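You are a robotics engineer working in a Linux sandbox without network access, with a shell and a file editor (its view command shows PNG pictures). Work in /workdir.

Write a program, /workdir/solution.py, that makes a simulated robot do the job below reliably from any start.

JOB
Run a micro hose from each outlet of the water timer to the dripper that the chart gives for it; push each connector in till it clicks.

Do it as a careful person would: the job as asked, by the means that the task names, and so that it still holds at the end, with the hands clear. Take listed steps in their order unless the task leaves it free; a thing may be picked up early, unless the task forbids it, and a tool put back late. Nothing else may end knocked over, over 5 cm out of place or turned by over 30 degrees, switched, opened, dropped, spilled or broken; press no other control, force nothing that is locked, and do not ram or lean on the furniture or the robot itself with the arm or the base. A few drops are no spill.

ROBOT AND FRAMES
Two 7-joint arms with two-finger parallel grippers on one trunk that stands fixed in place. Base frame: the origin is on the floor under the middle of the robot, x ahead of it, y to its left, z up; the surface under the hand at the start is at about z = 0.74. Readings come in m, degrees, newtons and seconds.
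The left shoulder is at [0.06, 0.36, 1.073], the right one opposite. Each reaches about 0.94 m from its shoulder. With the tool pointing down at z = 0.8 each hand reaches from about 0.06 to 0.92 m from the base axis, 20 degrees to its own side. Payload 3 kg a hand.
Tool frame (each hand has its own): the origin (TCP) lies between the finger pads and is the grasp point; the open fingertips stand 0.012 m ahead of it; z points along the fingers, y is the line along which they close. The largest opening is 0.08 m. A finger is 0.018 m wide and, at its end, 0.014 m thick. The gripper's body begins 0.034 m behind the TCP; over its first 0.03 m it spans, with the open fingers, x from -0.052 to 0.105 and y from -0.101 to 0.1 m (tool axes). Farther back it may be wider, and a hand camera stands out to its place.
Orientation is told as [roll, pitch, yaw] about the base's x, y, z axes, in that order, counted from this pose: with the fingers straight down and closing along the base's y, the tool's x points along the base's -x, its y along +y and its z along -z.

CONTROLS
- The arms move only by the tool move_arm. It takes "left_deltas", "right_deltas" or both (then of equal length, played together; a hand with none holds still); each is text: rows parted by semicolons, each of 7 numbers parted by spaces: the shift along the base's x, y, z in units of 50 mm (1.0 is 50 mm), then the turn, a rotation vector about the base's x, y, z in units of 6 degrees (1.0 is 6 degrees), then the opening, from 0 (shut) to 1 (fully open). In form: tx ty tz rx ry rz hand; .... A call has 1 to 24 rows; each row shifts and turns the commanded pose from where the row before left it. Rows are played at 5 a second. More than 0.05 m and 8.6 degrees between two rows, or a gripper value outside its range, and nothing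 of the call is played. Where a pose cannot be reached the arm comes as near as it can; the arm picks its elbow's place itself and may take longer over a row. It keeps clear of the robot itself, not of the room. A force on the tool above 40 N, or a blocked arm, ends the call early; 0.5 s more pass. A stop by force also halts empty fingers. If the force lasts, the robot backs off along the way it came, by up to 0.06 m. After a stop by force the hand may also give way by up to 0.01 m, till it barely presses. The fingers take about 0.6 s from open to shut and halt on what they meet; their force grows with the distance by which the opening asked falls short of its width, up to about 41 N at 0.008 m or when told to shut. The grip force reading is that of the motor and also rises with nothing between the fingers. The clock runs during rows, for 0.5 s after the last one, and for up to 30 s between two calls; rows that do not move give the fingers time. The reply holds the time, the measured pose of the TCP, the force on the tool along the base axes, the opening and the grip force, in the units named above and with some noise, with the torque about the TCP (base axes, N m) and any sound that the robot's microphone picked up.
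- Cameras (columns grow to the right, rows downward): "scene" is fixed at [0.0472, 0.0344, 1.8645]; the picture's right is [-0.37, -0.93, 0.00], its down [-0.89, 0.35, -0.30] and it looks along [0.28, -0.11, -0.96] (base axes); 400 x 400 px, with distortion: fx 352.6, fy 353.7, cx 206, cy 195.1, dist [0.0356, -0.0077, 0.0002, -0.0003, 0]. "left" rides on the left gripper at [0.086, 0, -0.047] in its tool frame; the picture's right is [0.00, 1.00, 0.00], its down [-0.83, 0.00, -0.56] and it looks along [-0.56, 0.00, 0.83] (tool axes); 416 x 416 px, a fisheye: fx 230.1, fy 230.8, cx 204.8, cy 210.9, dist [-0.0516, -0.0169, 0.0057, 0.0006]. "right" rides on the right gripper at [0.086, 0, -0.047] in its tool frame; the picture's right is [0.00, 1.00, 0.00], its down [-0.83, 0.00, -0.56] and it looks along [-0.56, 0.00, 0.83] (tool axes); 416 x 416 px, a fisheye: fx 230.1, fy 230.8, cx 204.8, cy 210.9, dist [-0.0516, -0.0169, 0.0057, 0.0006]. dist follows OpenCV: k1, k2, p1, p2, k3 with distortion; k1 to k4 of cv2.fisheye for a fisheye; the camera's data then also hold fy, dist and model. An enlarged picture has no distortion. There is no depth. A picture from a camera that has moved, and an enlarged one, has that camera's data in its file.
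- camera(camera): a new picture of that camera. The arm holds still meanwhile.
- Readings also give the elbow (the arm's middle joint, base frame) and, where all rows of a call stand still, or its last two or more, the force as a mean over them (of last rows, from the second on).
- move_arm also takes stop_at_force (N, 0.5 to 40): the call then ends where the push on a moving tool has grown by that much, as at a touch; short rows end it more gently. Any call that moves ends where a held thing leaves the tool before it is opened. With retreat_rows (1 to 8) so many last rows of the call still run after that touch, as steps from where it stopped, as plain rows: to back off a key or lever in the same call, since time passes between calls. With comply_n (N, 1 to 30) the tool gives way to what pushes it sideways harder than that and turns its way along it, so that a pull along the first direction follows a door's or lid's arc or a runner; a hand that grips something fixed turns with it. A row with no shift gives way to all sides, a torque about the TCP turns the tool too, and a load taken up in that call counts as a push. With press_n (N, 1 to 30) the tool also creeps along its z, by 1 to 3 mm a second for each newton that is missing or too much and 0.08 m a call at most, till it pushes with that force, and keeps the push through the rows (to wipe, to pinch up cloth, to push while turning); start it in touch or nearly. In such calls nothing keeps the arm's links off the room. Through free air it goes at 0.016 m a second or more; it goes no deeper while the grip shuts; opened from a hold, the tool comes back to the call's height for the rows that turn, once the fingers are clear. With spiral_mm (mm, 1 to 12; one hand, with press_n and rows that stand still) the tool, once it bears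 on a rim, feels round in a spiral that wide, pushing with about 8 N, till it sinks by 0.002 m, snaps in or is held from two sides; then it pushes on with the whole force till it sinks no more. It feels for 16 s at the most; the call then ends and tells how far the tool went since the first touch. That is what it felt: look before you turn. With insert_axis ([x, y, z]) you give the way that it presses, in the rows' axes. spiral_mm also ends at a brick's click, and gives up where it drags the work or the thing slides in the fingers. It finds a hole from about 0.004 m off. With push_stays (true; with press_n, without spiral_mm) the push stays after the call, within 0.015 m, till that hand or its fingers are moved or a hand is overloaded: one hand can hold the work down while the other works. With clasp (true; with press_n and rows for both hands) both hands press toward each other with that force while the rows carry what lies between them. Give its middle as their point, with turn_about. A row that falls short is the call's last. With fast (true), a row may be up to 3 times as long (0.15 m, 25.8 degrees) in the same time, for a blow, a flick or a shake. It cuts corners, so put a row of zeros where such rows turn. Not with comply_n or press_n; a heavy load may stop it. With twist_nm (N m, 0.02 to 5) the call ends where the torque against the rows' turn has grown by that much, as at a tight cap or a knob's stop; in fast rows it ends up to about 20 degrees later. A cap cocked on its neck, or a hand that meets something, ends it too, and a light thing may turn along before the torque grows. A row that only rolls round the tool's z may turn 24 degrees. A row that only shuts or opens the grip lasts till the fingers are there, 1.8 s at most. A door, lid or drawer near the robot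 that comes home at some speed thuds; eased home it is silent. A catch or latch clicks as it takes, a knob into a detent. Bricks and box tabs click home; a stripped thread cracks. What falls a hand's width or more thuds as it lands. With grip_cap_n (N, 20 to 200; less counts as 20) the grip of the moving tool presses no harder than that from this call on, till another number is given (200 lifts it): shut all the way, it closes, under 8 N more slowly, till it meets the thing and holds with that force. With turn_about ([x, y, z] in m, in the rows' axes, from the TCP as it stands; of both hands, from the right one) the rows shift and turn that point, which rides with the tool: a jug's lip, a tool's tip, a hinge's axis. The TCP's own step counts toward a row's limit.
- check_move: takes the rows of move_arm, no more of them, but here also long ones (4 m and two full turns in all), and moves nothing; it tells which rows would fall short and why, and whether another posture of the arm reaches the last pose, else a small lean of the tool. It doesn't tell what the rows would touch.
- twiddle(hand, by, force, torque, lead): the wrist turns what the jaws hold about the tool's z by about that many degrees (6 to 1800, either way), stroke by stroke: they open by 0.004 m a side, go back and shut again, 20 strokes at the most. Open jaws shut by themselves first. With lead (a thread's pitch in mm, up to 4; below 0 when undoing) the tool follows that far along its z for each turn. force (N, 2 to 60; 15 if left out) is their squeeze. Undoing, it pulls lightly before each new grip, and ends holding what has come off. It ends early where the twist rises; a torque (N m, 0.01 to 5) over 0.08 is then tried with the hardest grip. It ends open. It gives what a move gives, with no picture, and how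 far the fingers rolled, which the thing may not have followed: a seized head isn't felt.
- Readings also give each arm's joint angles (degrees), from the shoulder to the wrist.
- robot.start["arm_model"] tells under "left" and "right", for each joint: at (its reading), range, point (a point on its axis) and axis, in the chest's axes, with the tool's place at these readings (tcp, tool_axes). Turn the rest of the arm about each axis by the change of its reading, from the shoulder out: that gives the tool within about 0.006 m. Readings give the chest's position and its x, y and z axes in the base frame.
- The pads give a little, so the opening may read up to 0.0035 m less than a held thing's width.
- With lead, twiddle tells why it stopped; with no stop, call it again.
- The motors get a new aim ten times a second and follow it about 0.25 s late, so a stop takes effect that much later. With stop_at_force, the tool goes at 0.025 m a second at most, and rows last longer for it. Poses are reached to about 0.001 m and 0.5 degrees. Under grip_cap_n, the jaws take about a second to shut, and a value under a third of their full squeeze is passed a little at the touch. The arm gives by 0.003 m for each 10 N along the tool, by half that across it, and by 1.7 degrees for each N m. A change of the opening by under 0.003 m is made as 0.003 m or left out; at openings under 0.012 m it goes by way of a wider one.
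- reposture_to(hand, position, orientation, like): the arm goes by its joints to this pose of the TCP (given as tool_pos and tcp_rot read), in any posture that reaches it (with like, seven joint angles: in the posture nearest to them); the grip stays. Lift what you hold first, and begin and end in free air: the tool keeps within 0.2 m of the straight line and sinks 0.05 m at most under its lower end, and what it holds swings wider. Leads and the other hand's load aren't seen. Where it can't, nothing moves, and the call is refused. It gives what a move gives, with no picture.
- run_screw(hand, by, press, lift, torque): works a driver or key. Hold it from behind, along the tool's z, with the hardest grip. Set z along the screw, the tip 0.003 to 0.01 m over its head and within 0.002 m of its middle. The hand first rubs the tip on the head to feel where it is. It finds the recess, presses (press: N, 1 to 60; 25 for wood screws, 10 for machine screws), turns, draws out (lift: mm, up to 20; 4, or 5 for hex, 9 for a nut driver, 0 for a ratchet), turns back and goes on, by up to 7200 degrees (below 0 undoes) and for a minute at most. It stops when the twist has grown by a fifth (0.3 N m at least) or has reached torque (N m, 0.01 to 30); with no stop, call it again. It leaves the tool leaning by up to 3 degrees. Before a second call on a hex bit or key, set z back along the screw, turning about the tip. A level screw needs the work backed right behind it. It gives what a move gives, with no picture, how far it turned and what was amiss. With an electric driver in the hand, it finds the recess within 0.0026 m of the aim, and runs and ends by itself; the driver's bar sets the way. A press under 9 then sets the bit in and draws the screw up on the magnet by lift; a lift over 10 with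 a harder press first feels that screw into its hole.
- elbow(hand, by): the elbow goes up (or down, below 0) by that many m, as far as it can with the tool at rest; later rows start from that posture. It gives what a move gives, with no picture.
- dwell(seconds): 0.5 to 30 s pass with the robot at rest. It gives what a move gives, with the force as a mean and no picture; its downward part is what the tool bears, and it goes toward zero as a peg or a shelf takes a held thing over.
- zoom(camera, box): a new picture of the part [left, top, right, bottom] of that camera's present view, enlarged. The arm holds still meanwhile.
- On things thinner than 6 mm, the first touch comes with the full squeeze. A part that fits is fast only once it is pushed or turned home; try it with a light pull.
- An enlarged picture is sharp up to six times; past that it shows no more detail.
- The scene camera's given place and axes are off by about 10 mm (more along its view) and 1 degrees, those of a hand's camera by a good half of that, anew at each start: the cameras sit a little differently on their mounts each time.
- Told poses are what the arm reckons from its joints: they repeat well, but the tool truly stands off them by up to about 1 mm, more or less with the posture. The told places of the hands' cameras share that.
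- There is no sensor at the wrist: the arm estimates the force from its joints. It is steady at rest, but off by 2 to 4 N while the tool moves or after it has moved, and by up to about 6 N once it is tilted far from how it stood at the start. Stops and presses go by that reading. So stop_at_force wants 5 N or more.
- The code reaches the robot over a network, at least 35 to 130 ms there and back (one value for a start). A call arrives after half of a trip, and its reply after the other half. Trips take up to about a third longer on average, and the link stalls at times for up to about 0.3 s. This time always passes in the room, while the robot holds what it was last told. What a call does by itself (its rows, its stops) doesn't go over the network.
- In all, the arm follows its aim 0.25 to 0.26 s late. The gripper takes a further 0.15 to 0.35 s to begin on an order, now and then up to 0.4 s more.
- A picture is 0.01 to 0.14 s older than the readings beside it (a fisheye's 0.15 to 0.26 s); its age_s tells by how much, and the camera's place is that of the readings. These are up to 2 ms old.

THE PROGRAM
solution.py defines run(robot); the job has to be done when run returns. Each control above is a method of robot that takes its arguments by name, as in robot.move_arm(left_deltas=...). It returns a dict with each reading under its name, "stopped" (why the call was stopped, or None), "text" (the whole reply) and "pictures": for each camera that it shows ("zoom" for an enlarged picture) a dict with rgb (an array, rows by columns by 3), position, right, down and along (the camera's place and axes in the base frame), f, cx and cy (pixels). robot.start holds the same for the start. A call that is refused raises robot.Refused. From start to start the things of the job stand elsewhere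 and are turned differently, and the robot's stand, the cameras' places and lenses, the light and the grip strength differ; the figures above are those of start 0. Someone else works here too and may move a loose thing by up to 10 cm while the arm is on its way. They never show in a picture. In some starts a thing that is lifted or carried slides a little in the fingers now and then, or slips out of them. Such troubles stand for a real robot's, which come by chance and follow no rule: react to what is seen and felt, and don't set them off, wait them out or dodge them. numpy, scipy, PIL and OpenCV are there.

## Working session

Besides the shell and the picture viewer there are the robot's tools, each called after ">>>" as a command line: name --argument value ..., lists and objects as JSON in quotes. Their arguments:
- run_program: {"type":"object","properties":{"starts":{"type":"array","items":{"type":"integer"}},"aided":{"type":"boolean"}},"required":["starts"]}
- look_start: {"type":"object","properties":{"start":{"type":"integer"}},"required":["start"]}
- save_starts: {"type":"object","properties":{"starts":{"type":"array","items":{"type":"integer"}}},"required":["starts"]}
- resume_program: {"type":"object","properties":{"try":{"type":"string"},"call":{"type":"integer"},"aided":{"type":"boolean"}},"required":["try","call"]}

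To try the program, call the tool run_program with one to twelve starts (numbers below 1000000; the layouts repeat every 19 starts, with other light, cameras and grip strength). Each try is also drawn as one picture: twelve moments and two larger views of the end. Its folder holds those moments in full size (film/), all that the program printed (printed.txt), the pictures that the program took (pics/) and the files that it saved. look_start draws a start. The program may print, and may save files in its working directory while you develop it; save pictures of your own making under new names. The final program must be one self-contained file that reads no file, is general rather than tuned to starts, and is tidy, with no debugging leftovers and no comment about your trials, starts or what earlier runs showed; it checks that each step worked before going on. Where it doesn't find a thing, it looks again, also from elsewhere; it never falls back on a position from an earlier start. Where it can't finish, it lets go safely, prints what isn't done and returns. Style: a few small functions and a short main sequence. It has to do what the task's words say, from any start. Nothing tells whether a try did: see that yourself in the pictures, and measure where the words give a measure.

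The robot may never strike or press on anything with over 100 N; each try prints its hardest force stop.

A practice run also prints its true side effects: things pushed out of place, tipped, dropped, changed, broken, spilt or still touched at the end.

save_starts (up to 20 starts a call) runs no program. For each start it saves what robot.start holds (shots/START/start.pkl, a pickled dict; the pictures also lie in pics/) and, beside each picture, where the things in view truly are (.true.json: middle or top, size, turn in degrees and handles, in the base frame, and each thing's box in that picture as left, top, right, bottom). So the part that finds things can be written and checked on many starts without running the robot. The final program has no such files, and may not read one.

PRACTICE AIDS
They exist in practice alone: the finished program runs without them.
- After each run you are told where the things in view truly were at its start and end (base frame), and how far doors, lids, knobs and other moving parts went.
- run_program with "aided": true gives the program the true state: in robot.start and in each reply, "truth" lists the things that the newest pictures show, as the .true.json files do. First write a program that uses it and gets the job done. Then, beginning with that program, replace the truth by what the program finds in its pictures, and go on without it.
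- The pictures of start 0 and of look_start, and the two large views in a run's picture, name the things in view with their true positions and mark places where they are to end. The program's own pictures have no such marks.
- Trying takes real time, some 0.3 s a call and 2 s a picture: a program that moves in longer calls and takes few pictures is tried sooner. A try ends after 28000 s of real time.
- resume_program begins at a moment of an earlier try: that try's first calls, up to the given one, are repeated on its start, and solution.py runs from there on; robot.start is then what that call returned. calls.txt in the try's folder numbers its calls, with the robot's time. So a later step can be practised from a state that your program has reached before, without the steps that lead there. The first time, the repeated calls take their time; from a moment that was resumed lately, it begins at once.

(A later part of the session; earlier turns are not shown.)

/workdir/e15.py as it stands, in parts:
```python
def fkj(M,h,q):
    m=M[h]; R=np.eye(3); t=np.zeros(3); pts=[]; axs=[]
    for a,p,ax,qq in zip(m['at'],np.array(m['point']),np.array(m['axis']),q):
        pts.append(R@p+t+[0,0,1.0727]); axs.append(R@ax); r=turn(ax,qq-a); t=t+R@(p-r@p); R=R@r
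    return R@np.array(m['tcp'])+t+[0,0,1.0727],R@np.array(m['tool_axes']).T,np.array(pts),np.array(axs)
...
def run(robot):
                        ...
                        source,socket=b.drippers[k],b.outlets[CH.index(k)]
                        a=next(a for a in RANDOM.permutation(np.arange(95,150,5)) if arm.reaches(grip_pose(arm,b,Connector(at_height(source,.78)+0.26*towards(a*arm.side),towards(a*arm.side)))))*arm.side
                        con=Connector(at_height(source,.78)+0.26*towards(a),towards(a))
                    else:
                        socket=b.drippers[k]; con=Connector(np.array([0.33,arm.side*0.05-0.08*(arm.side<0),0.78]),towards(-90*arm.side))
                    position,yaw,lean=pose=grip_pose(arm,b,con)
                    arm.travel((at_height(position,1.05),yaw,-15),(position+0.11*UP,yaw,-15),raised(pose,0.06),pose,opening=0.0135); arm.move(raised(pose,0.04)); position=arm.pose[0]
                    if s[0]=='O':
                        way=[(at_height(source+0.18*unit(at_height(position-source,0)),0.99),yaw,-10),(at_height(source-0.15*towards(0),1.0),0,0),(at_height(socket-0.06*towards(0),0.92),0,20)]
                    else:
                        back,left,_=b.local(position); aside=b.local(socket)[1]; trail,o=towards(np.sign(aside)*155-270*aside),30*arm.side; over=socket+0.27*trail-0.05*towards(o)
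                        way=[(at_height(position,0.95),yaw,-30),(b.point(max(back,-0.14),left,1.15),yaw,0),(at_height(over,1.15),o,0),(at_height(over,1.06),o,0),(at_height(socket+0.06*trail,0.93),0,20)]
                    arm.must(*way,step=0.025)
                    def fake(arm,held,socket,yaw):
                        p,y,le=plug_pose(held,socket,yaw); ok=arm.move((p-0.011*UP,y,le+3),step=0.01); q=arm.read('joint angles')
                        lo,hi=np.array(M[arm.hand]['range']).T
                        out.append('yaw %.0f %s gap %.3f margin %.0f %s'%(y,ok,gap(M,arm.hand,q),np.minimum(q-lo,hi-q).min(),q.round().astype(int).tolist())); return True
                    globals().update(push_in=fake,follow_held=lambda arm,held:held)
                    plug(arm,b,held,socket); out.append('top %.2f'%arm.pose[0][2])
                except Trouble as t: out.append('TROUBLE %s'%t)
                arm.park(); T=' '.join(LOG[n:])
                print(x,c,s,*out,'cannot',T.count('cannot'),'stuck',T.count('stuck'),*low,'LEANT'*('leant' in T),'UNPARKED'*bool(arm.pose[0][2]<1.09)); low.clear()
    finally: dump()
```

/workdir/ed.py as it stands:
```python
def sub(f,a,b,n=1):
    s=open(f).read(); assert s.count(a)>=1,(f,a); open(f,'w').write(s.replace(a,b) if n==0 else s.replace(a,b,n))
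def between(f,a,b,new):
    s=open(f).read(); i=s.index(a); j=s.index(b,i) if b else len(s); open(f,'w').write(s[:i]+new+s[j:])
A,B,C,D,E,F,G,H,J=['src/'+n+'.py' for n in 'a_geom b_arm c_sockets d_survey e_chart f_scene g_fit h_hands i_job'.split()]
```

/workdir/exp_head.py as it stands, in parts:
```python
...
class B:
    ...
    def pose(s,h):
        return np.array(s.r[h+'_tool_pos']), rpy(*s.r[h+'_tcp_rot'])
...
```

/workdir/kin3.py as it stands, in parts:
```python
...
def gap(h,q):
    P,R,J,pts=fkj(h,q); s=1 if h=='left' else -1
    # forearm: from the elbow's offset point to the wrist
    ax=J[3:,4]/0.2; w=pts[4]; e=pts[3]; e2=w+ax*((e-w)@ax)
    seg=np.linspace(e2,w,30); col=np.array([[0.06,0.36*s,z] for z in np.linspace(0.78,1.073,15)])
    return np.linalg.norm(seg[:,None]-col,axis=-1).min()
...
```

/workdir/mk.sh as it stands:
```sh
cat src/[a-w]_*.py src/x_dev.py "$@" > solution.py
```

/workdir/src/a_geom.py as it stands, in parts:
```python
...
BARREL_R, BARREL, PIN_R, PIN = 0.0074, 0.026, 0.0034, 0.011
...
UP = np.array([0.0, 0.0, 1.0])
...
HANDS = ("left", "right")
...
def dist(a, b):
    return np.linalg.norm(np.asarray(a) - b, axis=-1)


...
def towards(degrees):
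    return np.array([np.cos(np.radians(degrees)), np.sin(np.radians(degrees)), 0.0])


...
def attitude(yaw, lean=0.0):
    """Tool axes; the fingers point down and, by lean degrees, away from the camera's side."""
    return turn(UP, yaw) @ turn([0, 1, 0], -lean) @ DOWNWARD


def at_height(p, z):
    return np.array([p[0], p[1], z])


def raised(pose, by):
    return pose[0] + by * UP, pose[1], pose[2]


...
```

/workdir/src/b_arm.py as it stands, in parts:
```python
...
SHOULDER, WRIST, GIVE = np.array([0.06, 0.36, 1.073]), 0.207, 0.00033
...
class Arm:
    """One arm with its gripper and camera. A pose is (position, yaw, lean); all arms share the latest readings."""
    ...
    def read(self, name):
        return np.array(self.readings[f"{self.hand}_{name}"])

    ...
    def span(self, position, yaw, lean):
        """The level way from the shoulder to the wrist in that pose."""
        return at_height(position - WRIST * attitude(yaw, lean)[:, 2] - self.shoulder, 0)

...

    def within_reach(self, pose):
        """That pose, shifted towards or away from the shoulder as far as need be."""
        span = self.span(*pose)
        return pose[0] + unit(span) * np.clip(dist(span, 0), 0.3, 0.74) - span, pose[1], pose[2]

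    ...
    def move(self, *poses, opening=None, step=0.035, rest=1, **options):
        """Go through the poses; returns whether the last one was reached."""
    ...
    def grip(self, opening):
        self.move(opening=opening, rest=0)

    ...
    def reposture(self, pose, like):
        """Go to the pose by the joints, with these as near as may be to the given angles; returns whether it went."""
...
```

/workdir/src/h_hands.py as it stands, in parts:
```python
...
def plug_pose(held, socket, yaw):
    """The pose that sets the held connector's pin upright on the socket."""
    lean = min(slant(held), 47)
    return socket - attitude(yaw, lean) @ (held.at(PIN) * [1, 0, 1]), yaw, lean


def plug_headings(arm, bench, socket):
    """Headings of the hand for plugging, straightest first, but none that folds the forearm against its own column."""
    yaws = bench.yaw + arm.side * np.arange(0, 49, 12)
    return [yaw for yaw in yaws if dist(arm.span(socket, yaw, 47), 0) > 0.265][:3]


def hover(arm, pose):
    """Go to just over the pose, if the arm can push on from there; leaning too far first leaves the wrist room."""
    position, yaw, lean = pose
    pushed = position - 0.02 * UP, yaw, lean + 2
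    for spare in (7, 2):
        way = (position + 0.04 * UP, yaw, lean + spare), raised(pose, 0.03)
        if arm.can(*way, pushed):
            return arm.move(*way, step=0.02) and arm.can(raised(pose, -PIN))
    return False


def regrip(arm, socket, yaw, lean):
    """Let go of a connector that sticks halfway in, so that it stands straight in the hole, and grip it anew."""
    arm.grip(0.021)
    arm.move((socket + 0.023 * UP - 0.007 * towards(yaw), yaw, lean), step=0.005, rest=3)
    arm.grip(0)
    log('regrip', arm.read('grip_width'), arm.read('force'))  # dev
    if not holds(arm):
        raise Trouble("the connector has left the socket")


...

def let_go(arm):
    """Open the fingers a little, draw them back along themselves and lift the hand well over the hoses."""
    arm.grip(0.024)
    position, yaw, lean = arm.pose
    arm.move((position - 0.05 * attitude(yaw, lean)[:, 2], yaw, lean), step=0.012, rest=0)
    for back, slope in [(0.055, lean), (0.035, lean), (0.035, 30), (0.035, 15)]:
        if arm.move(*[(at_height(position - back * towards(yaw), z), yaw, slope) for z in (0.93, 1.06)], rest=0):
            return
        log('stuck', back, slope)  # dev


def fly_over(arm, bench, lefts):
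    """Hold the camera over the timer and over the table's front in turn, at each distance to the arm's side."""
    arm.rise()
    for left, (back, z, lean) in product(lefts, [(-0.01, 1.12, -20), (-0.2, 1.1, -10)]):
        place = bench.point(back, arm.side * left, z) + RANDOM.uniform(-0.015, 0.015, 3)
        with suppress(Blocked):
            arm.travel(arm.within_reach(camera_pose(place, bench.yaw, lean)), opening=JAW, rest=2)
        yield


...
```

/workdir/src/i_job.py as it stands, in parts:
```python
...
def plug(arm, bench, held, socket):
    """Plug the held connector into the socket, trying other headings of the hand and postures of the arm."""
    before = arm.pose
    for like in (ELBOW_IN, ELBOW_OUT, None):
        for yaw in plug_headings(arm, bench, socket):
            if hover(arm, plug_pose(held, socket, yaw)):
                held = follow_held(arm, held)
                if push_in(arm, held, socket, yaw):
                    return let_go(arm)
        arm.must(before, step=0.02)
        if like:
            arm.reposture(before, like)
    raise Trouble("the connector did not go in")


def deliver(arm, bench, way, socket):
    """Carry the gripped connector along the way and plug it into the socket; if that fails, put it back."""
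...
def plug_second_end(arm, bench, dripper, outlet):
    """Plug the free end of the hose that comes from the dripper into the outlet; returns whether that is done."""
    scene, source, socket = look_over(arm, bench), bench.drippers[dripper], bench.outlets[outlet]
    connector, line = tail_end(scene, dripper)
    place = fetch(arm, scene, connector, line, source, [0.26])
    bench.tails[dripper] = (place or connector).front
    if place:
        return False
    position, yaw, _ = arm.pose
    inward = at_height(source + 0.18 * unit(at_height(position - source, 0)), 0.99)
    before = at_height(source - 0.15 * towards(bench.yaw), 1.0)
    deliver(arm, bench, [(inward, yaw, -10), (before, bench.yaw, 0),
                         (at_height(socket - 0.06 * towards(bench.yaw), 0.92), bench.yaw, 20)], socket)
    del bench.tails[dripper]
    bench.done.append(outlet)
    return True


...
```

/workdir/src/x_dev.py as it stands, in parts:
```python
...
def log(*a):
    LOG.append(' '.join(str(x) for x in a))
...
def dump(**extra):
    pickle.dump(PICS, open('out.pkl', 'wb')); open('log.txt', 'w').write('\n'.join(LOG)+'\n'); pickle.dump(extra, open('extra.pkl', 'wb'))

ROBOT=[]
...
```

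```bash
cd /workdir && head -20 runs/036_start11/printed.txt; awk '/^===/{p=($2=="0.418"&&$3=="-0.2"&&($4=="O3"||$4=="O5"||$4=="D3"))} p' runs/036_start11/log.txt | sed -E 's/F \[[^]]*\] w [0-9.]+//; s/right hand out of reach, approached as far as the arm can: row . //; s/\(1 is at the shoulder\)//' | cut -c1-200
```

```text
0.418 -0.05 D3 yaw 0 True gap 0.303 margin 2 [-71, -64, 115, 151, -14, -31, 88] top 1.06 cannot 0 stuck 0  
0.418 -0.05 D4 yaw 0 True gap 0.325 margin 15 [-59, -75, 117, 144, 149, 24, -60] top 1.06 cannot 1 stuck 0 R(z1.01 x0.58)  
0.418 -0.05 D5 yaw 0 True gap 0.300 margin 8 [-69, -68, 114, 152, 156, 33, -80] top 1.06 cannot 0 stuck 0  
0.418 -0.05 O3 yaw 0 True gap 0.288 margin 20 [-42, -79, 122, 150, 142, 22, -38] top 1.06 cannot 1 stuck 0 R(z1.02 x0.58)  
0.418 -0.05 O4 yaw 0 True gap 0.306 margin 15 [-58, -59, 116, 151, -16, -18, 96] top 1.06 cannot 0 stuck 0  
0.418 -0.05 O5 yaw 0 True gap 0.247 margin 2 [-66, -56, 123, 161, 2, -32, 76] top 1.06 cannot 0 stuck 0  
0.418 -0.05 O2 yaw 0 True gap 0.286 margin 10 [-55, -65, 116, 155, -13, -23, 99] top 1.06 cannot 0 stuck 0  
0.418 -0.05 O1 yaw 0 True gap 0.360 margin 21 [123, 60, -61, 137, -14, -4, 98] top 1.06 cannot 0 stuck 0 R(z0.91 x0.43)  
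0.418 -0.05 O0 yaw 0 True gap 0.315 margin 17 [-56, -61, 116, 149, -15, -16, 98] top 1.06 cannot 0 stuck 0  
0.418 -0.05 D0 yaw 0 True gap 0.292 margin 8 [117, -67, -108, 154, -146, 71, 110] top 0.93 cannot 1 stuck 4 R(z0.89 x0.50)  
0.418 -0.1 D4 yaw 0 True gap 0.306 margin 4 [-62, -74, 116, 149, 160, 29, -73] top 1.06 cannot 1 stuck 0 R(z1.01 x0.55)  
0.418 -0.1 D5 yaw 0 True gap 0.269 margin 0 [-70, -76, 116, 157, 164, 44, -81] top 1.06 cannot 1 stuck 0 R(z1.01 x0.46)  
0.418 -0.1 O3 yaw -24 True gap 0.223 margin 11 [-69, -51, 132, 163, 38, -19, 62] top 1.06 cannot 1 stuck 0  
0.418 -0.1 O4 yaw 0 True gap 0.270 margin 7 [-61, -58, 120, 158, -3, -26, 84] top 1.06 cannot 0 stuck 0  
0.418 -0.1 O5 yaw 0 True gap 0.284 margin 18 [-43, -79, 123, 150, 146, 21, -40] top 1.06 cannot 1 stuck 0 R(z1.01 x0.57)  
0.418 -0.15 D3 yaw 0 True gap 0.314 margin 14 [-57, -79, 117, 146, 150, 26, -57] top 1.06 cannot 1 stuck 0 R(z1.01 x0.57)  
0.418 -0.15 D4 yaw 0 True gap 0.298 margin 2 [-71, -65, 114, 152, 162, 33, -89] top 1.06 cannot 1 stuck 0 R(z1.01 x0.54)  
0.418 -0.15 D5 yaw 0 True gap 0.279 margin 1 [-88, -56, 112, 158, 163, 46, -109] top 1.06 cannot 0 stuck 0 R(z1.09 x0.37)  
0.418 -0.15 O3 yaw -24 True gap 0.252 margin 19 [-48, -80, 130, 153, 126, 14, -4] top 1.06 cannot 1 stuck 0 R(z1.01 x0.56)  
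0.418 -0.15 O4 yaw -12 True gap 0.249 margin 13 [-57, -61, 121, 161, 4, -19, 90] top 1.06 cannot 1 stuck 0  
=== 0.418 -0.2 D3
    move r 732.9 [0.3306, -0.1481, 1.0506] [0.3, 14.7, -89.8]  q [-8, -51, 38, 159, 46, 68, 90] 
    move r 735.1 [0.3294, -0.1492, 0.8284] [-0.3, 45.1, -90.1]  q [-10, 3, 36, 163, 102, 39, 20] 
    move r 736.9 [0.3299, -0.149, 0.9502] [0.0, 30.1, -90.0]  q [-4, -36, 38, 168, 72, 50, 68] 
    move r 739.3 [0.3288, -0.1494, 1.1507] [0.2, -0.1, -90.2]  q [-12, -53, 37, 142, 28, 85, 100] 
    move r 742.2 [0.2322, -0.3818, 1.1492] [-0.2, 0.1, -29.8]  q [2, -76, -4, 159, -4, 97, 30] 
    move r 743.8 [0.2313, -0.3832, 1.0598] [0.0, 0.1, -29.8]  q [9, -84, -14, 174, -13, 90, 38] 
    move r 746.8 [0.4423, -0.2809, 0.9303] [0.3, -20.2, -0.3]  q [76, -48, -75, 161, -84, 45, 69] 
    move r 748.8 [0.4811, -0.2446, 0.8701] [-0.2, -54.1, 0.1]  q [100, -54, -99, 162, -151, 60, 116] 
    move r 750.0 [0.4815, -0.2452, 0.8599] [-0.2, -46.7, 0.1]  q [99, -58, -100, 160, -143, 58, 107] 
    move r 751.8 [0.4815, -0.245, 0.8178] [0.3, -50.2, -0.2]  q [104, -64, -110, 158, -157, 63, 111] 
    move r 753.1 [0.4815, -0.2452, 0.8178] [0.3, -50.2, -0.3]  q [104, -64, -110, 158, -157, 63, 111] 
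    move r 754.7 [0.4425, -0.2449, 0.8495] [-0.4, -49.9, 0.3]  q [96, -61, -103, 167, -152, 64, 110] 
    move r 755.7 [0.436, -0.2454, 0.8857] [0.0, -50.5, 0.0]  q [89, -61, -94, 170, -146, 63, 107] ["(row 2: the arm would meet the robot's body; short by 0.018 m and 0.0 degrees)"]
    move r 756.5 [0.4359, -0.2454, 0.8855] [-0.1, -50.5, 0.1]  q [89, -61, -94, 170, -146, 63, 107] ["(row 1: the arm would meet the robot's body; short by 0.035 m and 0.0 degrees)"]
stuck 0.055 50.200386248900344
    move r 758.3 [0.4436, -0.2454, 0.9205] [-0.2, -50.3, 0.3]  q [82, -96, -102, 173, -151, 82, 76] ["(row 2: the arm would meet the robot's body; short by 0.01 m and 0.0 degrees)"]
    move r 759.1 [0.4435, -0.2453, 0.9203] [-0.2, -50.4, 0.3]  q [82, -96, -102, 173, -151, 82, 76] ["(row 1: the arm would meet the robot's body; short by 0.035 m and 0.0 degrees)"]
stuck 0.035 50.200386248900344
    move r 759.9 [0.4435, -0.2453, 0.9203] [-0.2, -50.4, 0.3]  q [82, -96, -102, 173, -151, 82, 76] ["(row 1: the arm would meet the robot's body; short by 0.003 m and 7.0 degrees)"]
    move r 760.6 [0.4436, -0.2453, 0.9203] [-0.2, -50.4, 0.3]  q [82, -96, -102, 173, -151, 82, 76] ["(row 1: the arm would meet the robot's body; short by 0.035 m and 5.0 degrees)"]
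stuck 0.035 30
    move r 761.4 [0.4436, -0.2453, 0.9203] [-0.2, -50.4, 0.3]  q [82, -96, -102, 173, -151, 82, 76] ["(row 1: the arm would meet the robot's body; short by 0.002 m and 6.0 degrees)"]
    move r 762.2 [0.4436, -0.2453, 0.9203] [-0.2, -50.4, 0.3]  q [82, -96, -102, 173, -151, 82, 76] ["(row 1: the arm would meet the robot's body; short by 0.023 m and 6.0 degrees)"]
stuck 0.035 15
    move r 763.0 [0.4435, -0.2453, 0.9203] [-0.2, -50.4, 0.3]  q [82, -96, -102, 173, -151, 82, 76] ["(row 1: the arm would meet the robot's body; short by 0.032 m and 0.0 degrees)"]
cannot right [[0.32, -0.66, 1.1, 0.0, 0.0]] right hand would fall short: row 1 (row 1: the arm would meet the robot's body; short by 0.469 m and 50.0 degrees; another posture of the arm reaches the la
travel [10, -10, 10, 130, 0, 55, 0]
    repo r 767.1 [0.3204, -0.6596, 1.1004] [0.1, 0.1, -0.2]  q [-18, -31, -27, 142, -15, 68, -36] 
    move r 768.1 [0.3201, -0.6604, 1.1003] [0.1, 0.1, 0.4]  q [-18, -31, -27, 142, -15, 68, -36] 
    repo r 768.9 [0.3203, -0.6594, 1.1005] [0.0, 0.1, -0.2]  q [-18, -32, -27, 142, -15, 68, -36] 
=== 0.418 -0.2 O3
    move r 847.7 [0.2922, -0.3836, 1.0503] [0.0, 15.1, 34.8]  q [1, -52, 0, 163, -8, 81, -32] 
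    move r 849.8 [0.2924, -0.3837, 0.8283] [0.2, 45.0, 34.8]  q [-2, 5, 9, 159, -23, 60, -8] 
    move r 852.0 [0.3426, -0.3482, 0.9905] [-0.3, 10.1, 35.2]  q [3, -38, 3, 165, -4, 62, -28] 
    move r 854.0 [0.3404, -0.2452, 0.9994] [0.1, -0.3, -0.1]  q [7, -42, 17, 167, 14, 55, 12] 
    move r 855.7 [0.3539, -0.2899, 0.9404] [0.0, -14.5, 0.0]  q [-39, -88, 76, 174, 84, 78, -34] ['(row 4: joint 4 at its end ; short by 0.006 m and 1.0 degrees)']
    move r 857.1 [0.3535, -0.2891, 1.0511] [0.1, -14.5, 0.1]  q [-42, -86, 51, 166, 58, 82, -31] 
    move r 860.1 [0.3199, -0.66, 1.0991] [-0.1, 0.0, 0.1]  q [-90, -35, 36, 142, 21, 69, -68] 
    repo r 862.9 [0.3205, -0.6596, 1.0999] [-0.2, -0.1, -0.2]  q [-19, -32, -27, 142, -15, 67, -36] 
=== 0.418 -0.2 O5
    move r 895.1 [0.3878, -0.644, 1.0494] [0.2, 14.9, 65.3]  q [-6, -22, -28, 143, -30, 58, -82] 
    move r 897.3 [0.3885, -0.6433, 0.8273] [-0.5, 45.0, 65.0]  q [-7, 16, -22, 145, -70, 42, -30] 
    move r 899.5 [0.4146, -0.5876, 0.9905] [0.5, 9.9, 65.0]  q [-6, -16, -24, 148, -22, 49, -79] 
    move r 902.2 [0.3383, -0.4257, 0.9996] [-0.1, 0.1, -0.1]  q [-10, -45, -4, 169, -4, 56, -10] 
    move r 904.6 [0.3522, -0.3188, 0.9473] [-0.1, -13.2, 0.0]  q [-47, -96, 74, 174, 84, 87, -40] ["(row 6: the arm would meet the robot's body; short by 0.017 m and 2.0 degrees)"]
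    move r 906.6 [0.3523, -0.3187, 1.0487] [0.0, -13.1, 0.1]  q [-47, -84, 49, 166, 57, 83, -37] 
    move r 909.4 [0.3204, -0.6599, 1.1001] [0.3, 0.1, 0.0]  q [-94, -36, 39, 141, 23, 70, -69] 
    repo r 912.3 [0.3203, -0.6598, 1.0997] [0.1, -0.2, -0.1]  q [-18, -32, -27, 142, -15, 67, -36] 
```

```bash
cd /workdir && cat > e14.py <<'EOF'
def run(robot):
    ROBOT.append(robot)
    readings=dict(robot.start); l,r=[Arm(robot,h,readings) for h in HANDS]; l.other,r.other=r,l
    arm=min((l,r),key=lambda a:a.pose[0][2]); arm.opening=0.024
    position,yaw,lean=arm.pose
    way=[(at_height(position-0.045*towards(yaw),0.93),yaw,15),(at_height(position-0.045*towards(yaw),1.05),yaw,0)]
    for step,deg in ((1,60),(0.05,8),(0.025,7),(0.015,4)):
        rows=arm.rows(way,step,deg); print(step,len(rows),robot.check_move(right_deltas=';'.join(rows))['text'][:200])
    print(arm.move(*way,step=0.025,rest=0),arm.pose,arm.read('joint angles'))
    dump()
EOF
sh mk.sh e14.py; python - <<'EOF'
exec(open('kin3.py').read())
# gap at the hover pose and at the end of the press
out=[]
for r in sorted(sum((glob.glob('runs/'+p) for p in ['026*','028*','029*','034*']),[])):
    L=open(r+'/log.txt').read().split('\n')
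    for i,l in enumerate(L):
        if l.startswith('slid') and i+3<len(L) and L[i+3].startswith('pressed'):
            g=[]
            for k in (i-1,i+2):
                m=re.match(r'\s+move (\w) \S+ (\[.*?\]) (\[.*?\]) F .* q (\[.*?\])',L[k]); h='left' if m[1]=='l' else 'right'; q=np.array(eval(m[4])); P,R,J,pts=fkj(h,q)
                u=R.T@(pts[5]-P); w=P+R@[0.088*np.cos(np.radians(q[6])),0.088*np.sin(np.radians(q[6]))*(1),-0.207]
                seg=np.linspace(pts[3],pts[5],20); g+=[gap(h,q),dist(seg,SHOULDER*[1,1 if h=='left' else -1,1]).min()]
            out.append((*np.round(g,3),r[5:],q.tolist(),u.round(3).tolist(),'leant' in L[i+2]))
for x in sorted(out,key=lambda x:x[3])[:14]: print(*x)
EOF
```

```text
0.246 0.222 0.245 0.23 028_start51 [-61, -62, 119, 162, -7, -33, 89] [0.001, -0.088, -0.207] False
0.248 0.222 0.246 0.23 028_start53 [-64, -57, 120, 162, -4, -32, 83] [0.011, -0.087, -0.207] False
0.246 0.222 0.245 0.23 029_start38 [-59, -64, 118, 162, -7, -33, 90] [-0.0, -0.088, -0.207] False
0.259 0.23 0.249 0.23 029_start54 [100, -64, -115, 162, -164, 63, 112] [-0.033, -0.081, -0.207] False
0.241 0.218 0.244 0.23 034_start72 [-59, -64, 119, 162, -5, -33, 92] [-0.003, -0.088, -0.207] False
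0.259 0.23 0.252 0.23 034_start73 [91, -61, -114, 162, -165, 55, 110] [-0.03, -0.083, -0.207] False
0.254 0.226 0.251 0.23 034_start73 [100, -63, -114, 162, -163, 62, 113] [-0.034, -0.081, -0.207] False
0.246 0.222 0.244 0.23 034_start76 [-60, -63, 119, 162, -7, -33, 91] [-0.002, -0.088, -0.207] False
0.259 0.23 0.258 0.234 028_start45 [102, -62, -113, 161, -160, 62, 112] [-0.033, -0.081, -0.207] False
0.259 0.23 0.257 0.234 028_start52 [102, -63, -113, 161, -160, 63, 113] [-0.034, -0.081, -0.207] False
0.259 0.23 0.259 0.234 028_start55 [101, -62, -112, 161, -159, 61, 112] [-0.033, -0.081, -0.207] False
0.259 0.23 0.257 0.234 029_start39 [101, -63, -113, 161, -160, 62, 112] [-0.033, -0.081, -0.207] False
0.259 0.23 0.257 0.234 029_start41 [103, -63, -113, 161, -159, 65, 112] [-0.033, -0.081, -0.207] False
0.246 0.222 0.249 0.234 029_start43 [-59, -64, 119, 161, -5, -31, 89] [0.001, -0.088, -0.207] False
```

>>> resume_program --try "034_start70" --call 561

```text
start 70: the program ran to its end; ended at 895 s after 8 calls; force stops 0; side effects: none; picture: runs/037_start70/film.png
truly, at the start (base frame, m): micro hose middle [0.228, 0.172, 0.744]; hose connector middle [0.244, 0.358, 0.747], turned 175.0 degrees; hose connector middle [0.212, -0.014, 0.747], turned 175.0 degrees; micro hose middle [0.235, -0.308, 0.744]; hose connector middle [0.224, -0.122, 0.747], turned -177.0 degrees; hose connector middle [0.246, -0.494, 0.747], turned -177.0 degrees; micro hose middle [0.279, 0.224, 0.744]; hose connector middle [0.298, 0.409, 0.747], turned 174.0 degrees; hose connector middle [0.26, 0.038, 0.747], turned 174.0 degrees; micro hose middle [0.258, -0.21, 0.744]; hose connector middle [0.249, -0.024, 0.747], turned -178.0 degrees; hose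 connector middle [0.267, -0.397, 0.747], turned -178.0 degrees; micro hose middle [0.361, 0.187, 0.744]; hose connector middle [0.386, 0.372, 0.747], turned 172.0 degrees; hose connector middle [0.337, 0.002, 0.747], turned 172.0 degrees; micro hose middle [0.367, -0.276, 0.744]
truly, at the end (base frame, m): micro hose middle [0.555, -0.367, 0.809]; hose connector middle [0.527, -0.515, 0.748], turned 147.0 degrees; hose connector middle [0.489, -0.275, 0.808], turned -180.0 degrees; micro hose middle [0.549, 0.276, 0.812]; hose connector middle [0.49, 0.175, 0.808], turned -1.0 degrees; hose connector middle [0.526, 0.431, 0.748], turned 49.0 degrees; micro hose middle [0.507, -0.302, 0.831]; hose connector middle [0.423, -0.4, 0.75], turned 52.0 degrees; hose connector middle [0.49, -0.185, 0.808], turned -180.0 degrees; micro hose middle [0.47, 0.204, 0.822]; hose connector middle [0.49, 0.085, 0.808], turned 1.0 degrees; hose connector middle [0.354, 0.288, 0.749], turned -125.0 degrees; micro hose middle [0.462, 0.044, 0.892]; hose connector middle [0.49, -0.005, 0.808], turned 0.0 degrees; hose connector middle [0.418, 0.055, 0.793], turned -166.0 degrees; micro hose middle [0.462, -0.147, 0.89]
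1 2 every row is in reach
0.05 7 every row is in reach
0.025 10 every row is in reach
0.015 16 every row is in reach
False (array([ 0.332 , -0.1549,  0.9419]), np.float64(0.06952497228155607), np.float64(13.400177061088426)) [-110.8    1.8  157.9  141.1  160.7  -32.6 -117.4]
```

```bash
cd /workdir && python - <<'EOF'
exec(open('ed.py').read())
sub(H,'[(0.055, lean), (0.035, lean), (0.035, 30), (0.035, 15)]','[(0.055, lean), (0.055, 15), (0.03, 15), (0.03, lean)]')
sub(H,'''    """Headings of the hand for plugging, straightest first, but none that folds the forearm against its own column."""
    yaws = bench.yaw + arm.side * np.arange(0, 49, 12)
    return [yaw for yaw in yaws if dist(arm.span(socket, yaw, 47), 0) > 0.265][:3]
''','''    """Headings of the hand for plugging: the straightest of those that keep the forearm off the arm's own column."""
    yaws = bench.yaw + arm.side * np.arange(0, 49, 12)
    return sorted(yaws, key=lambda yaw: -min(dist(arm.span(socket, yaw, 47), 0), 0.27))[:3]
''')
sub(J,'''    deliver(arm, bench, [(inward, yaw, -10), (before, bench.yaw, 0),
                         (at_height(socket - 0.06 * towards(bench.yaw), 0.92), bench.yaw, 20)], socket)
''','''    ahead = plug_headings(arm, bench, socket)[0]
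    deliver(arm, bench, [(inward, yaw, -10), (before, bench.yaw, 0),
                         (at_height(socket - 0.06 * towards(ahead), 0.92), ahead, 20)], socket)
''')
sub('e15.py',"(at_height(socket-0.06*towards(0),0.92),0,20)]","(at_height(socket-0.06*towards(plug_headings(arm,b,socket)[0]),0.92),plug_headings(arm,b,socket)[0],20)]")
sub('e15.py',"print(x,c,s,*out,'cannot',T.count('cannot'),'stuck',T.count('stuck'),","print(x,c,s,*out,'c%d'%T.count('cannot'),'s%d'%T.count('stuck'),")
sub('e15.py',"'yaw %.0f %s gap %.3f margin %.0f %s'%(y,ok,gap(M,arm.hand,q),np.minimum(q-lo,hi-q).min(),q.round().astype(int).tolist())","'y%.0f %s g%.3f m%.0f %s'%(y,'' if ok else 'SHORT',gap(M,arm.hand,q),np.minimum(q-lo,hi-q).min(),' '.join('%d'%v for v in q))")
sub('e15.py',"print(x,c,s,","say(x,c,s,")
sub('e15.py',"CH=[2","def say(*a): open('res.txt','a').write(' '.join(map(str,a))+'\\n')\nCH=[2")
EOF
cat > c1.py <<'EOF'
CASES=[(0.418,-0.05,'O3 O5 O5 D0 D0 D5'),(0.418,-0.1,'O3 O3 O3 O4 O5 O5'),(0.418,-0.15,'O3 O3 O3 O4 O4 O5 O5 O5'),(0.418,-0.2,'D3 D3 O3 O3 O3 O4 O5 O5 O5'),(0.468,-0.15,'O3 O3 O3 O5'),(0.468,-0.2,'O3 O3 O3 O5 O5 O5')]
EOF
sh mk.sh e15.py c1.py; python -c "import solution"
```

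```text
(no output)
```

>>> run_program --starts '[11]'

```text
start 11: the program ran to its end; ended at 1299 s after 839 calls; force stops 0; side effects: none; picture: runs/038_start11/film.png
truly, at the start (base frame, m): micro hose middle [0.493, 0.163, 0.746]; hose connector middle [0.459, 0.342, 0.747], turned -67.0 degrees; hose connector middle [0.5, -0.022, 0.747], turned -174.0 degrees; micro hose middle [0.506, -0.344, 0.744]; hose connector middle [0.48, -0.161, 0.747], turned -176.0 degrees; hose connector middle [0.538, -0.527, 0.747], turned -170.0 degrees; micro hose middle [0.494, 0.202, 0.746]; hose connector middle [0.519, 0.387, 0.747], turned 178.0 degrees; hose connector middle [0.454, 0.02, 0.747], turned -138.0 degrees; micro hose middle [0.569, -0.244, 0.746]; hose connector middle [0.497, -0.074, 0.747], turned -164.0 degrees; hose connector middle [0.683, -0.384, 0.748], turned -39.0 degrees; micro hose middle [0.579, 0.235, 0.744]; hose connector middle [0.601, 0.42, 0.747], turned 173.0 degrees; hose connector middle [0.558, 0.049, 0.747], turned 173.0 degrees; micro hose middle [0.603, -0.294, 0.744]
truly, at the end (base frame, m): micro hose middle [0.493, 0.163, 0.746]; hose connector middle [0.459, 0.342, 0.747], turned -67.0 degrees; hose connector middle [0.5, -0.022, 0.747], turned -174.0 degrees; micro hose middle [0.506, -0.344, 0.744]; hose connector middle [0.48, -0.161, 0.747], turned -176.0 degrees; hose connector middle [0.538, -0.527, 0.747], turned -170.0 degrees; micro hose middle [0.494, 0.202, 0.746]; hose connector middle [0.519, 0.387, 0.747], turned 178.0 degrees; hose connector middle [0.454, 0.02, 0.747], turned -138.0 degrees; micro hose middle [0.569, -0.244, 0.746]; hose connector middle [0.497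, -0.074, 0.747], turned -164.0 degrees; hose connector middle [0.683, -0.384, 0.748], turned -39.0 degrees; micro hose middle [0.579, 0.235, 0.744]; hose connector middle [0.601, 0.42, 0.747], turned 173.0 degrees; hose connector middle [0.558, 0.049, 0.747], turned 173.0 degrees; micro hose middle [0.603, -0.294, 0.744]
```

```bash
cd /workdir && cat $(ls -d runs/038*)/res.txt
```

```text
0.418 -0.05 O3 y0  g0.292 m15 -42 -79 123 148 148 17 -42 top 1.06 c1 s0 R(z1.01 x0.57)  
0.418 -0.05 O5 y0  g0.242 m0 -60 -64 121 161 0 -32 86 top 1.06 c1 s0 R(z1.01 x0.48)  
0.418 -0.05 O5 y0  g0.244 m1 -64 -57 123 161 3 -32 78 top 1.06 c1 s0 R(z1.01 x0.48)  
0.418 -0.05 D0 y0  g0.287 m6 117 -66 -109 155 -150 72 113 top 1.06 c0 s3  
0.418 -0.05 D0 y0  g0.288 m6 117 -66 -108 155 -149 72 112 top 0.93 c0 s4  
0.418 -0.05 D5 y0  g0.295 m4 -68 -69 114 152 159 34 -81 top 1.06 c0 s0 R(z1.09 x0.38)  
0.418 -0.1 O3 y-24  g0.220 m11 -65 -55 131 163 37 -17 66 top 1.06 c1 s0 R(z1.04 x0.41)  
0.418 -0.1 O3 y-24  g0.220 m11 -66 -53 131 163 37 -18 64 top 1.06 c1 s0 R(z1.04 x0.41)  
0.418 -0.1 O3 y-12 SHORT g0.208 m0 -65 -60 118 168 -4 -32 90 top 1.06 c0 s1  
0.418 -0.1 O4 y0  g0.267 m7 -61 -56 121 157 1 -26 80 top 1.06 c0 s0 R(z1.09 x0.37)  
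0.418 -0.1 O5 y0  g0.284 m20 -42 -79 122 150 144 21 -38 top 1.06 c1 s0 R(z1.01 x0.57)  
0.418 -0.1 O5 y0  g0.287 m14 -42 -79 123 149 149 19 -43 top 1.06 c1 s0 R(z1.01 x0.57)  
0.418 -0.15 O3 y-24  g0.193 m1 -85 -46 139 166 36 -32 56 top 1.06 c0 s1  
0.418 -0.15 O3 y-24  g0.189 m2 -80 -50 139 166 39 -31 59 top 1.06 c0 s1  
0.418 -0.15 O3 y-24  g0.188 m1 -81 -50 139 166 39 -32 58 top 1.06 c1 s0 R(z1.01 x0.56)  
0.418 -0.15 O4 y-12  g0.248 m13 -57 -60 121 160 7 -19 86 top 1.06 c1 s0  
0.418 -0.15 O4 y-12  g0.248 m13 -56 -60 121 161 4 -19 90 top 1.06 c1 s0 R(z1.05 x0.40)  
0.418 -0.15 O5 y-12  g0.268 m19 -44 -79 127 151 140 15 -26 top 1.06 c1 s0 R(z1.01 x0.57)  
0.418 -0.15 O5 y-12  g0.274 m22 -47 -76 124 152 137 17 -27 top 1.06 c1 s0 R(z1.02 x0.57)  
0.418 -0.15 O5 y-12  g0.267 m19 -44 -80 127 151 140 15 -24 top 1.06 c1 s0 R(z1.01 x0.57)  
0.418 -0.2 D3 y0  g0.276 m12 103 -64 -109 157 -152 61 107 top 0.91 c1 s4 R(z0.87 x0.48)  
0.418 -0.2 D3 y0  g0.279 m11 103 -62 -108 157 -150 60 108 top 0.90 c1 s4 R(z0.85 x0.47)  
0.418 -0.2 O3 y-36  g0.193 m7 -86 -47 139 166 45 -26 56 top 1.06 c0 s1  
0.418 -0.2 O3 y-36  g0.191 m7 -84 -50 139 166 48 -25 57 top 1.06 c0 s1  
0.418 -0.2 O3 y-36  g0.192 m6 -87 -46 138 167 43 -26 56 top 1.06 c0 s1  
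0.418 -0.2 O4 y0  g0.279 m10 -43 -79 123 150 154 20 -48 top 1.06 c1 s0 R(z1.01 x0.56)  
0.418 -0.2 O5 y-24  g0.243 m17 -46 -82 129 154 127 17 -3 top 1.06 c1 s0 R(z1.01 x0.56)  
0.418 -0.2 O5 y-24  g0.244 m17 -46 -81 128 155 127 18 -5 top 1.06 c1 s0 R(z1.01 x0.56)  
0.418 -0.2 O5 y-24  g0.245 m18 -47 -81 128 155 127 19 -6 top 1.06 c1 s0 R(z1.01 x0.56)  
0.468 -0.15 O3 y0  g0.272 m2 -56 -81 120 153 162 33 -65 top 1.06 c1 s0 R(z1.01 x0.55)  
0.468 -0.15 O3 y0  g0.271 m3 -56 -81 120 153 161 33 -63 top 1.06 c1 s0 R(z1.01 x0.55)  
0.468 -0.15 O3 y0  g0.273 m2 -56 -81 121 152 162 32 -65 top 1.06 c1 s0 R(z1.01 x0.55)  
0.468 -0.15 O5 y0  g0.292 m11 -54 -80 119 149 152 29 -55 top 1.06 c1 s0 R(z1.01 x0.57)  
0.468 -0.2 O3 y-12  g0.264 m7 -59 -85 123 153 157 29 -50 top 1.06 c1 s0 R(z1.01 x0.55)  
0.468 -0.2 O3 y-12  g0.270 m6 -60 -82 122 152 158 28 -54 top 1.06 c1 s0 R(z1.01 x0.55)  
0.468 -0.2 O3 y-12  g0.270 m12 -61 -81 121 153 152 30 -51 top 1.06 c1 s0 R(z1.02 x0.56)  
0.468 -0.2 O5 y0  g0.275 m2 -59 -78 119 153 161 34 -68 top 1.06 c1 s0 R(z1.01 x0.55)  
0.468 -0.2 O5 y0  g0.267 m1 -56 -82 121 154 162 34 -65 top 1.06 c1 s0 R(z1.01 x0.54)  
0.468 -0.2 O5 y0  g0.270 m7 -58 -80 119 154 156 36 -63 top 1.06 c1 s0 R(z1.02 x0.56)  
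```

```bash
cd /workdir && grep -n -E " 104[0-5]\.[0-9]" runs/034_start73/calls.txt; cat > e14.py <<'EOF'
def run(robot):
    ROBOT.append(robot)
    readings=dict(robot.start); l,r=[Arm(robot,h,readings) for h in HANDS]; l.other,r.other=r,l
    arm=min((l,r),key=lambda a:a.pose[0][2]); arm.opening=0.024
    start=position,yaw,lean=arm.pose; q0=arm.read('joint angles').tolist(); print(q0,arm.read('elbow'))
    for back,side,a,b in [(0.02,0,15,0),(0.0,0,15,0),(0.0,0,0,0),(0.02,0.06,15,0),(0.02,0.1,lean,lean),(0.02,0.1,15,0),(0.02,-0.1,15,0),(0.0,0,lean,lean)]:
        p=position-back*towards(yaw)-[0,arm.side*side,0]
        way=[(at_height(p,0.93),yaw,a),(at_height(p,1.06),yaw,b)]
        can=arm.can(*way); ok=arm.move(*way,rest=0); print(back,side,round(a),round(b),can,ok,arm.pose[0].round(2),arm.read('joint angles').round().tolist())
        arm.move((at_height(p,min(arm.pose[0][2],0.93)),yaw,a),start); arm.reposture(start,q0)
        if abs(arm.read('joint angles')-q0).max()>5: print('not back',arm.read('joint angles')); break
    dump()
EOF
sh mk.sh e14.py
```

```text
647:647 1041.0 s move_arm
648:648 1042.8 s move_arm
649:649 1044.4 s move_arm
650:650 1045.2 s move_arm
651:651 1045.2 s zoom
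```

>>> resume_program --try "034_start73" --call 648

```text
start 73: the program ran to its end; ended at 1111 s after 50 calls; force stops 0; side effects: none; picture: runs/039_start73/film.png
truly, at the start (base frame, m): micro hose middle [0.275, 0.078, 0.744]; hose connector middle [0.258, 0.264, 0.747], turned -175.0 degrees; hose connector middle [0.291, -0.107, 0.747], turned -175.0 degrees; micro hose middle [0.264, -0.441, 0.744]; hose connector middle [0.259, -0.254, 0.747], turned -179.0 degrees; hose connector middle [0.27, -0.627, 0.747], turned -179.0 degrees; micro hose middle [0.368, 0.095, 0.744]; hose connector middle [0.401, 0.278, 0.747], turned 172.0 degrees; hose connector middle [0.336, -0.089, 0.747], turned 171.0 degrees; micro hose middle [0.31, -0.441, 0.746]; hose connector middle [0.337, -0.257, 0.747], turned -90.0 degrees; hose connector middle [0.309, -0.625, 0.747], turned -171.0 degrees; micro hose middle [0.378, 0.021, 0.745]; hose connector middle [0.361, 0.206, 0.748], turned -135.0 degrees; hose connector middle [0.388, -0.166, 0.747], turned 180.0 degrees; micro hose middle [0.324, -0.382, 0.744]
truly, at the end (base frame, m): micro hose middle [0.609, -0.5, 0.812]; hose connector middle [0.564, -0.629, 0.748], turned 134.0 degrees; hose connector middle [0.54, -0.425, 0.808], turned -180.0 degrees; micro hose middle [0.51, -0.294, 0.891]; hose connector middle [0.468, -0.305, 0.792], turned -71.0 degrees; hose connector middle [0.54, -0.245, 0.808], turned -179.0 degrees; micro hose middle [0.554, 0.041, 0.837]; hose connector middle [0.54, -0.065, 0.808], turned 1.0 degrees; hose connector middle [0.48, 0.159, 0.75], turned 137.0 degrees; micro hose middle [0.561, -0.446, 0.833]; hose connector middle [0.489,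 -0.568, 0.75], turned 43.0 degrees; hose connector middle [0.54, -0.335, 0.808], turned -179.0 degrees; micro hose middle [0.506, -0.109, 0.892]; hose connector middle [0.54, -0.155, 0.808], turned 0.0 degrees; hose connector middle [0.467, -0.095, 0.792], turned -117.0 degrees; micro hose middle [0.599, 0.125, 0.811]
[80.7, -60.2, -104.3, 167.7, -149.8, 51.9, 98.6] [ 0.0928 -0.6541  1.2119]
0.02 0 15 0 False True [ 0.41 -0.31  1.06] [56.0, -48.0, -42.0, 152.0, -32.0, 70.0, 36.0]
0.0 0 15 0 True True [ 0.43 -0.3   1.06] [62.0, -47.0, -48.0, 149.0, -36.0, 71.0, 38.0]
0.0 0 0 0 False True [ 0.43 -0.3   1.06] [62.0, -47.0, -48.0, 149.0, -35.0, 71.0, 38.0]
0.02 0.06 15 0 False True [ 0.41 -0.25  1.06] [68.0, -46.0, -45.0, 150.0, -32.0, 70.0, 46.0]
0.02 0.1 43 43 False False [ 0.42 -0.27  0.87] [84.0, -38.0, -87.0, 167.0, -140.0, 42.0, 119.0]
0.02 0.1 15 0 False True [ 0.41 -0.21  1.06] [78.0, -45.0, -48.0, 148.0, -34.0, 70.0, 53.0]
0.02 -0.1 15 0 False True [ 0.41 -0.4   1.06] [40.0, -48.0, -42.0, 152.0, -32.0, 70.0, 20.0]
0.0 0 43 43 False False [ 0.43 -0.31  0.89] [72.0, -37.0, -81.0, 167.0, -139.0, 34.0, 114.0]
```

```bash
cd /workdir && python - <<'EOF'
exec(open('ed.py').read())
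between(H,'def let_go(arm):','def fly_over(','''def let_go(arm):
    """Open the fingers a little, draw them back along themselves and lift the hand well over the hoses.

    With the elbow out, the hand must come upright on the way; with the elbow in, its wrist may not allow that.
    """
    arm.grip(0.024)
    position, yaw, lean = arm.pose
    arm.move((position - 0.05 * attitude(yaw, lean)[:, 2], yaw, lean), step=0.012, rest=0)
    leans = (15, lean) if arm.side * (arm.read("elbow") - arm.shoulder)[1] > 0.1 else (lean, 15)
    for back, lean in product((0.055, 0.035), leans):
        if arm.move(*[(at_height(position - back * towards(yaw), z), yaw, lean) for z in (0.93, 1.06)], rest=0):
            return
        log('stuck', back, lean)  # dev


''')
sub(H,'0), 0.27))[:3]','0), 0.25))[:3]')
between(H,'def hover(arm, pose):','def regrip(','''def hover(arm, pose, spare):
    """Go to just over the pose, if the arm can push on from there; leaning too far first leaves the wrist room."""
    position, yaw, lean = pose
    way = (position + 0.04 * UP, yaw, lean + spare), raised(pose, 0.03)
    pushed = position - 0.02 * UP, yaw, lean + 2
    return arm.can(*way, pushed) and arm.move(*way, step=0.02) and arm.can(raised(pose, -PIN))


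''')
sub(J,'''        for yaw in plug_headings(arm, bench, socket):
            if hover(arm, plug_pose(held, socket, yaw)):''','''        for spare, yaw in product((7, 2), plug_headings(arm, bench, socket)):
            if hover(arm, plug_pose(held, socket, yaw), spare):''')
sub(J,'''    ahead = plug_headings(arm, bench, socket)[0]
    deliver(arm, bench, [(inward, yaw, -10), (before, bench.yaw, 0),
                         (at_height(socket - 0.06 * towards(ahead), 0.92), ahead, 20)], socket)
''','''    near = arm.within_reach((at_height(socket - 0.06 * towards(bench.yaw), 0.92), bench.yaw, 20), 0.26)
    deliver(arm, bench, [(inward, yaw, -10), (before, bench.yaw, 0), near], socket)
''')
sub(B,'def within_reach(self, pose):','def within_reach(self, pose, least=0.3):')
sub(B,'np.clip(dist(span, 0), 0.3, 0.74)','np.clip(dist(span, 0), least, 0.74)')
sub('e15.py',"(at_height(socket-0.06*towards(plug_headings(arm,b,socket)[0]),0.92),plug_headings(arm,b,socket)[0],20)]","arm.within_reach((at_height(socket-0.06*towards(0),0.92),0,20),0.26)]")
EOF
cat > c1.py <<'EOF'
CASES=[(0.418,-0.05,'O5 D0 D0'),(0.418,-0.1,'O3 O3 O3 O5'),(0.418,-0.15,'O3 O3 O3 O3 O4 O5 O5'),(0.418,-0.2,'D3 D3 O3 O3 O3 O3 O5 O5 O5'),(0.468,-0.2,'O3 O3 O5'),(0.668,-0.05,'')]
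EOF
sh mk.sh e15.py c1.py; python -c "import solution"
```

```text
(no output)
```

>>> run_program --starts '[11]'

```text
start 11: the program ran to its end; ended at 871 s after 561 calls; force stops 0; side effects: none; picture: runs/040_start11/film.png
truly, at the start (base frame, m): micro hose middle [0.493, 0.163, 0.746]; hose connector middle [0.459, 0.342, 0.747], turned -67.0 degrees; hose connector middle [0.5, -0.022, 0.747], turned -174.0 degrees; micro hose middle [0.506, -0.344, 0.744]; hose connector middle [0.48, -0.161, 0.747], turned -176.0 degrees; hose connector middle [0.538, -0.527, 0.747], turned -170.0 degrees; micro hose middle [0.494, 0.202, 0.746]; hose connector middle [0.519, 0.387, 0.747], turned 178.0 degrees; hose connector middle [0.454, 0.02, 0.747], turned -138.0 degrees; micro hose middle [0.569, -0.244, 0.746]; hose connector middle [0.497, -0.074, 0.747], turned -164.0 degrees; hose connector middle [0.683, -0.384, 0.748], turned -39.0 degrees; micro hose middle [0.579, 0.235, 0.744]; hose connector middle [0.601, 0.42, 0.747], turned 173.0 degrees; hose connector middle [0.558, 0.049, 0.747], turned 173.0 degrees; micro hose middle [0.603, -0.294, 0.744]
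truly, at the end (base frame, m): micro hose middle [0.493, 0.163, 0.746]; hose connector middle [0.459, 0.342, 0.747], turned -67.0 degrees; hose connector middle [0.5, -0.022, 0.747], turned -174.0 degrees; micro hose middle [0.506, -0.344, 0.744]; hose connector middle [0.48, -0.161, 0.747], turned -176.0 degrees; hose connector middle [0.538, -0.527, 0.747], turned -170.0 degrees; micro hose middle [0.494, 0.202, 0.746]; hose connector middle [0.519, 0.387, 0.747], turned 178.0 degrees; hose connector middle [0.454, 0.02, 0.747], turned -138.0 degrees; micro hose middle [0.569, -0.244, 0.746]; hose connector middle [0.497, -0.074, 0.747], turned -164.0 degrees; hose connector middle [0.683, -0.384, 0.748], turned -39.0 degrees; micro hose middle [0.579, 0.235, 0.744]; hose connector middle [0.601, 0.42, 0.747], turned 173.0 degrees; hose connector middle [0.558, 0.049, 0.747], turned 173.0 degrees; micro hose middle [0.603, -0.294, 0.744]
```

```bash
cd /workdir && cat $(ls -d runs/040*)/res.txt
```

```text
0.418 -0.05 O5 y0  g0.241 m0 -62 -60 123 161 4 -32 80 top 1.06 c1 s0 R(z1.01 x0.48)  
0.418 -0.05 D0 y0  g0.288 m4 118 -65 -109 155 -150 72 114 top 1.06 c0 s0  
0.418 -0.05 D0 y0  g0.290 m5 118 -65 -108 154 -148 71 114 top 1.06 c0 s0  
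0.418 -0.1 O3 y0  g0.264 m6 -43 -79 124 153 157 23 -51 top 1.06 c1 s0 R(z1.01 x0.55)  
0.418 -0.1 O3 y0  g0.259 m10 -42 -80 123 154 153 26 -47 top 1.06 c1 s0 R(z1.01 x0.56)  
0.418 -0.1 O3 y0  g0.261 m9 -43 -80 123 154 154 25 -48 top 1.06 c1 s0 R(z1.01 x0.55)  
0.418 -0.1 O5 y0  g0.289 m13 -43 -78 123 148 151 17 -45 top 1.06 c1 s0 R(z1.01 x0.56)  
0.418 -0.15 O3 y-12  g0.261 m10 -49 -77 125 154 153 18 -43 top 1.06 c1 s0 R(z1.01 x0.56)  
0.418 -0.15 O3 y-12  g0.271 m11 -52 -72 123 154 152 18 -49 top 1.06 c1 s0 R(z1.01 x0.56)  
0.418 -0.15 O3 y-12  g0.268 m11 -52 -73 124 154 152 18 -48 top 1.06 c1 s0 R(z1.02 x0.56)  
0.418 -0.15 O3 y-12  g0.259 m10 -48 -77 126 154 154 18 -43 top 1.06 c1 s0 R(z1.01 x0.55)  
0.418 -0.15 O4 y0 SHORT g0.234 m0 -66 -52 121 164 2 -33 72 top 1.06 c1 s0 R(z1.02 x0.48)  
0.418 -0.15 O5 y0  g0.258 m6 -43 -80 124 154 158 24 -52 top 1.06 c1 s0 R(z1.01 x0.55)  
0.418 -0.15 O5 y0  g0.224 m7 -33 -91 129 156 150 30 -30 top 1.06 c1 s0 R(z1.01 x0.55)  
0.418 -0.2 D3 y0  g0.272 m8 103 -64 -110 158 -156 63 109 top 1.06 c0 s0  
0.418 -0.2 D3 y0  g0.270 m7 102 -66 -110 158 -156 64 108 top 1.06 c0 s0  
0.418 -0.2 O3 y-36  g0.306 m17 -69 -65 129 146 146 -1 -36 top 0.94 c1 s4 R(z0.93 x0.59)  
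0.418 -0.2 O3 y-36  g0.306 m17 -69 -64 128 147 146 -1 -36 top 0.94 c1 s4 R(z0.93 x0.59)  
0.418 -0.2 O3 y-36  g0.304 m23 -71 -61 128 148 141 0 -34 top 0.93 c1 s4 R(z0.93 x0.60)  
0.418 -0.2 O3 y-36  g0.300 m20 -68 -66 129 147 143 -1 -31 top 0.93 c1 s4 R(z0.93 x0.60)  
0.418 -0.2 O5 y-24  g0.249 m19 -48 -79 128 154 127 18 -7 top 1.06 c1 s0 R(z1.01 x0.56)  
0.418 -0.2 O5 y-24  g0.247 m18 -47 -80 129 154 128 16 -6 top 1.06 c1 s0 R(z1.01 x0.56)  
0.418 -0.2 O5 y-24  g0.243 m18 -46 -81 128 155 127 19 -5 top 1.06 c1 s0 R(z1.01 x0.56)  
0.468 -0.2 O3 y0  g0.213 m0 -49 -98 128 158 163 46 -48 top 1.06 c1 s0 R(z1.01 x0.53)  
0.468 -0.2 O3 y0  g0.265 m0 -66 -74 118 156 163 40 -78 top 1.06 c1 s0 R(z1.01 x0.54)  
0.468 -0.2 O5 y0  g0.266 m1 -56 -82 121 154 162 34 -64 top 1.06 c1 s0 R(z1.01 x0.54)  
```

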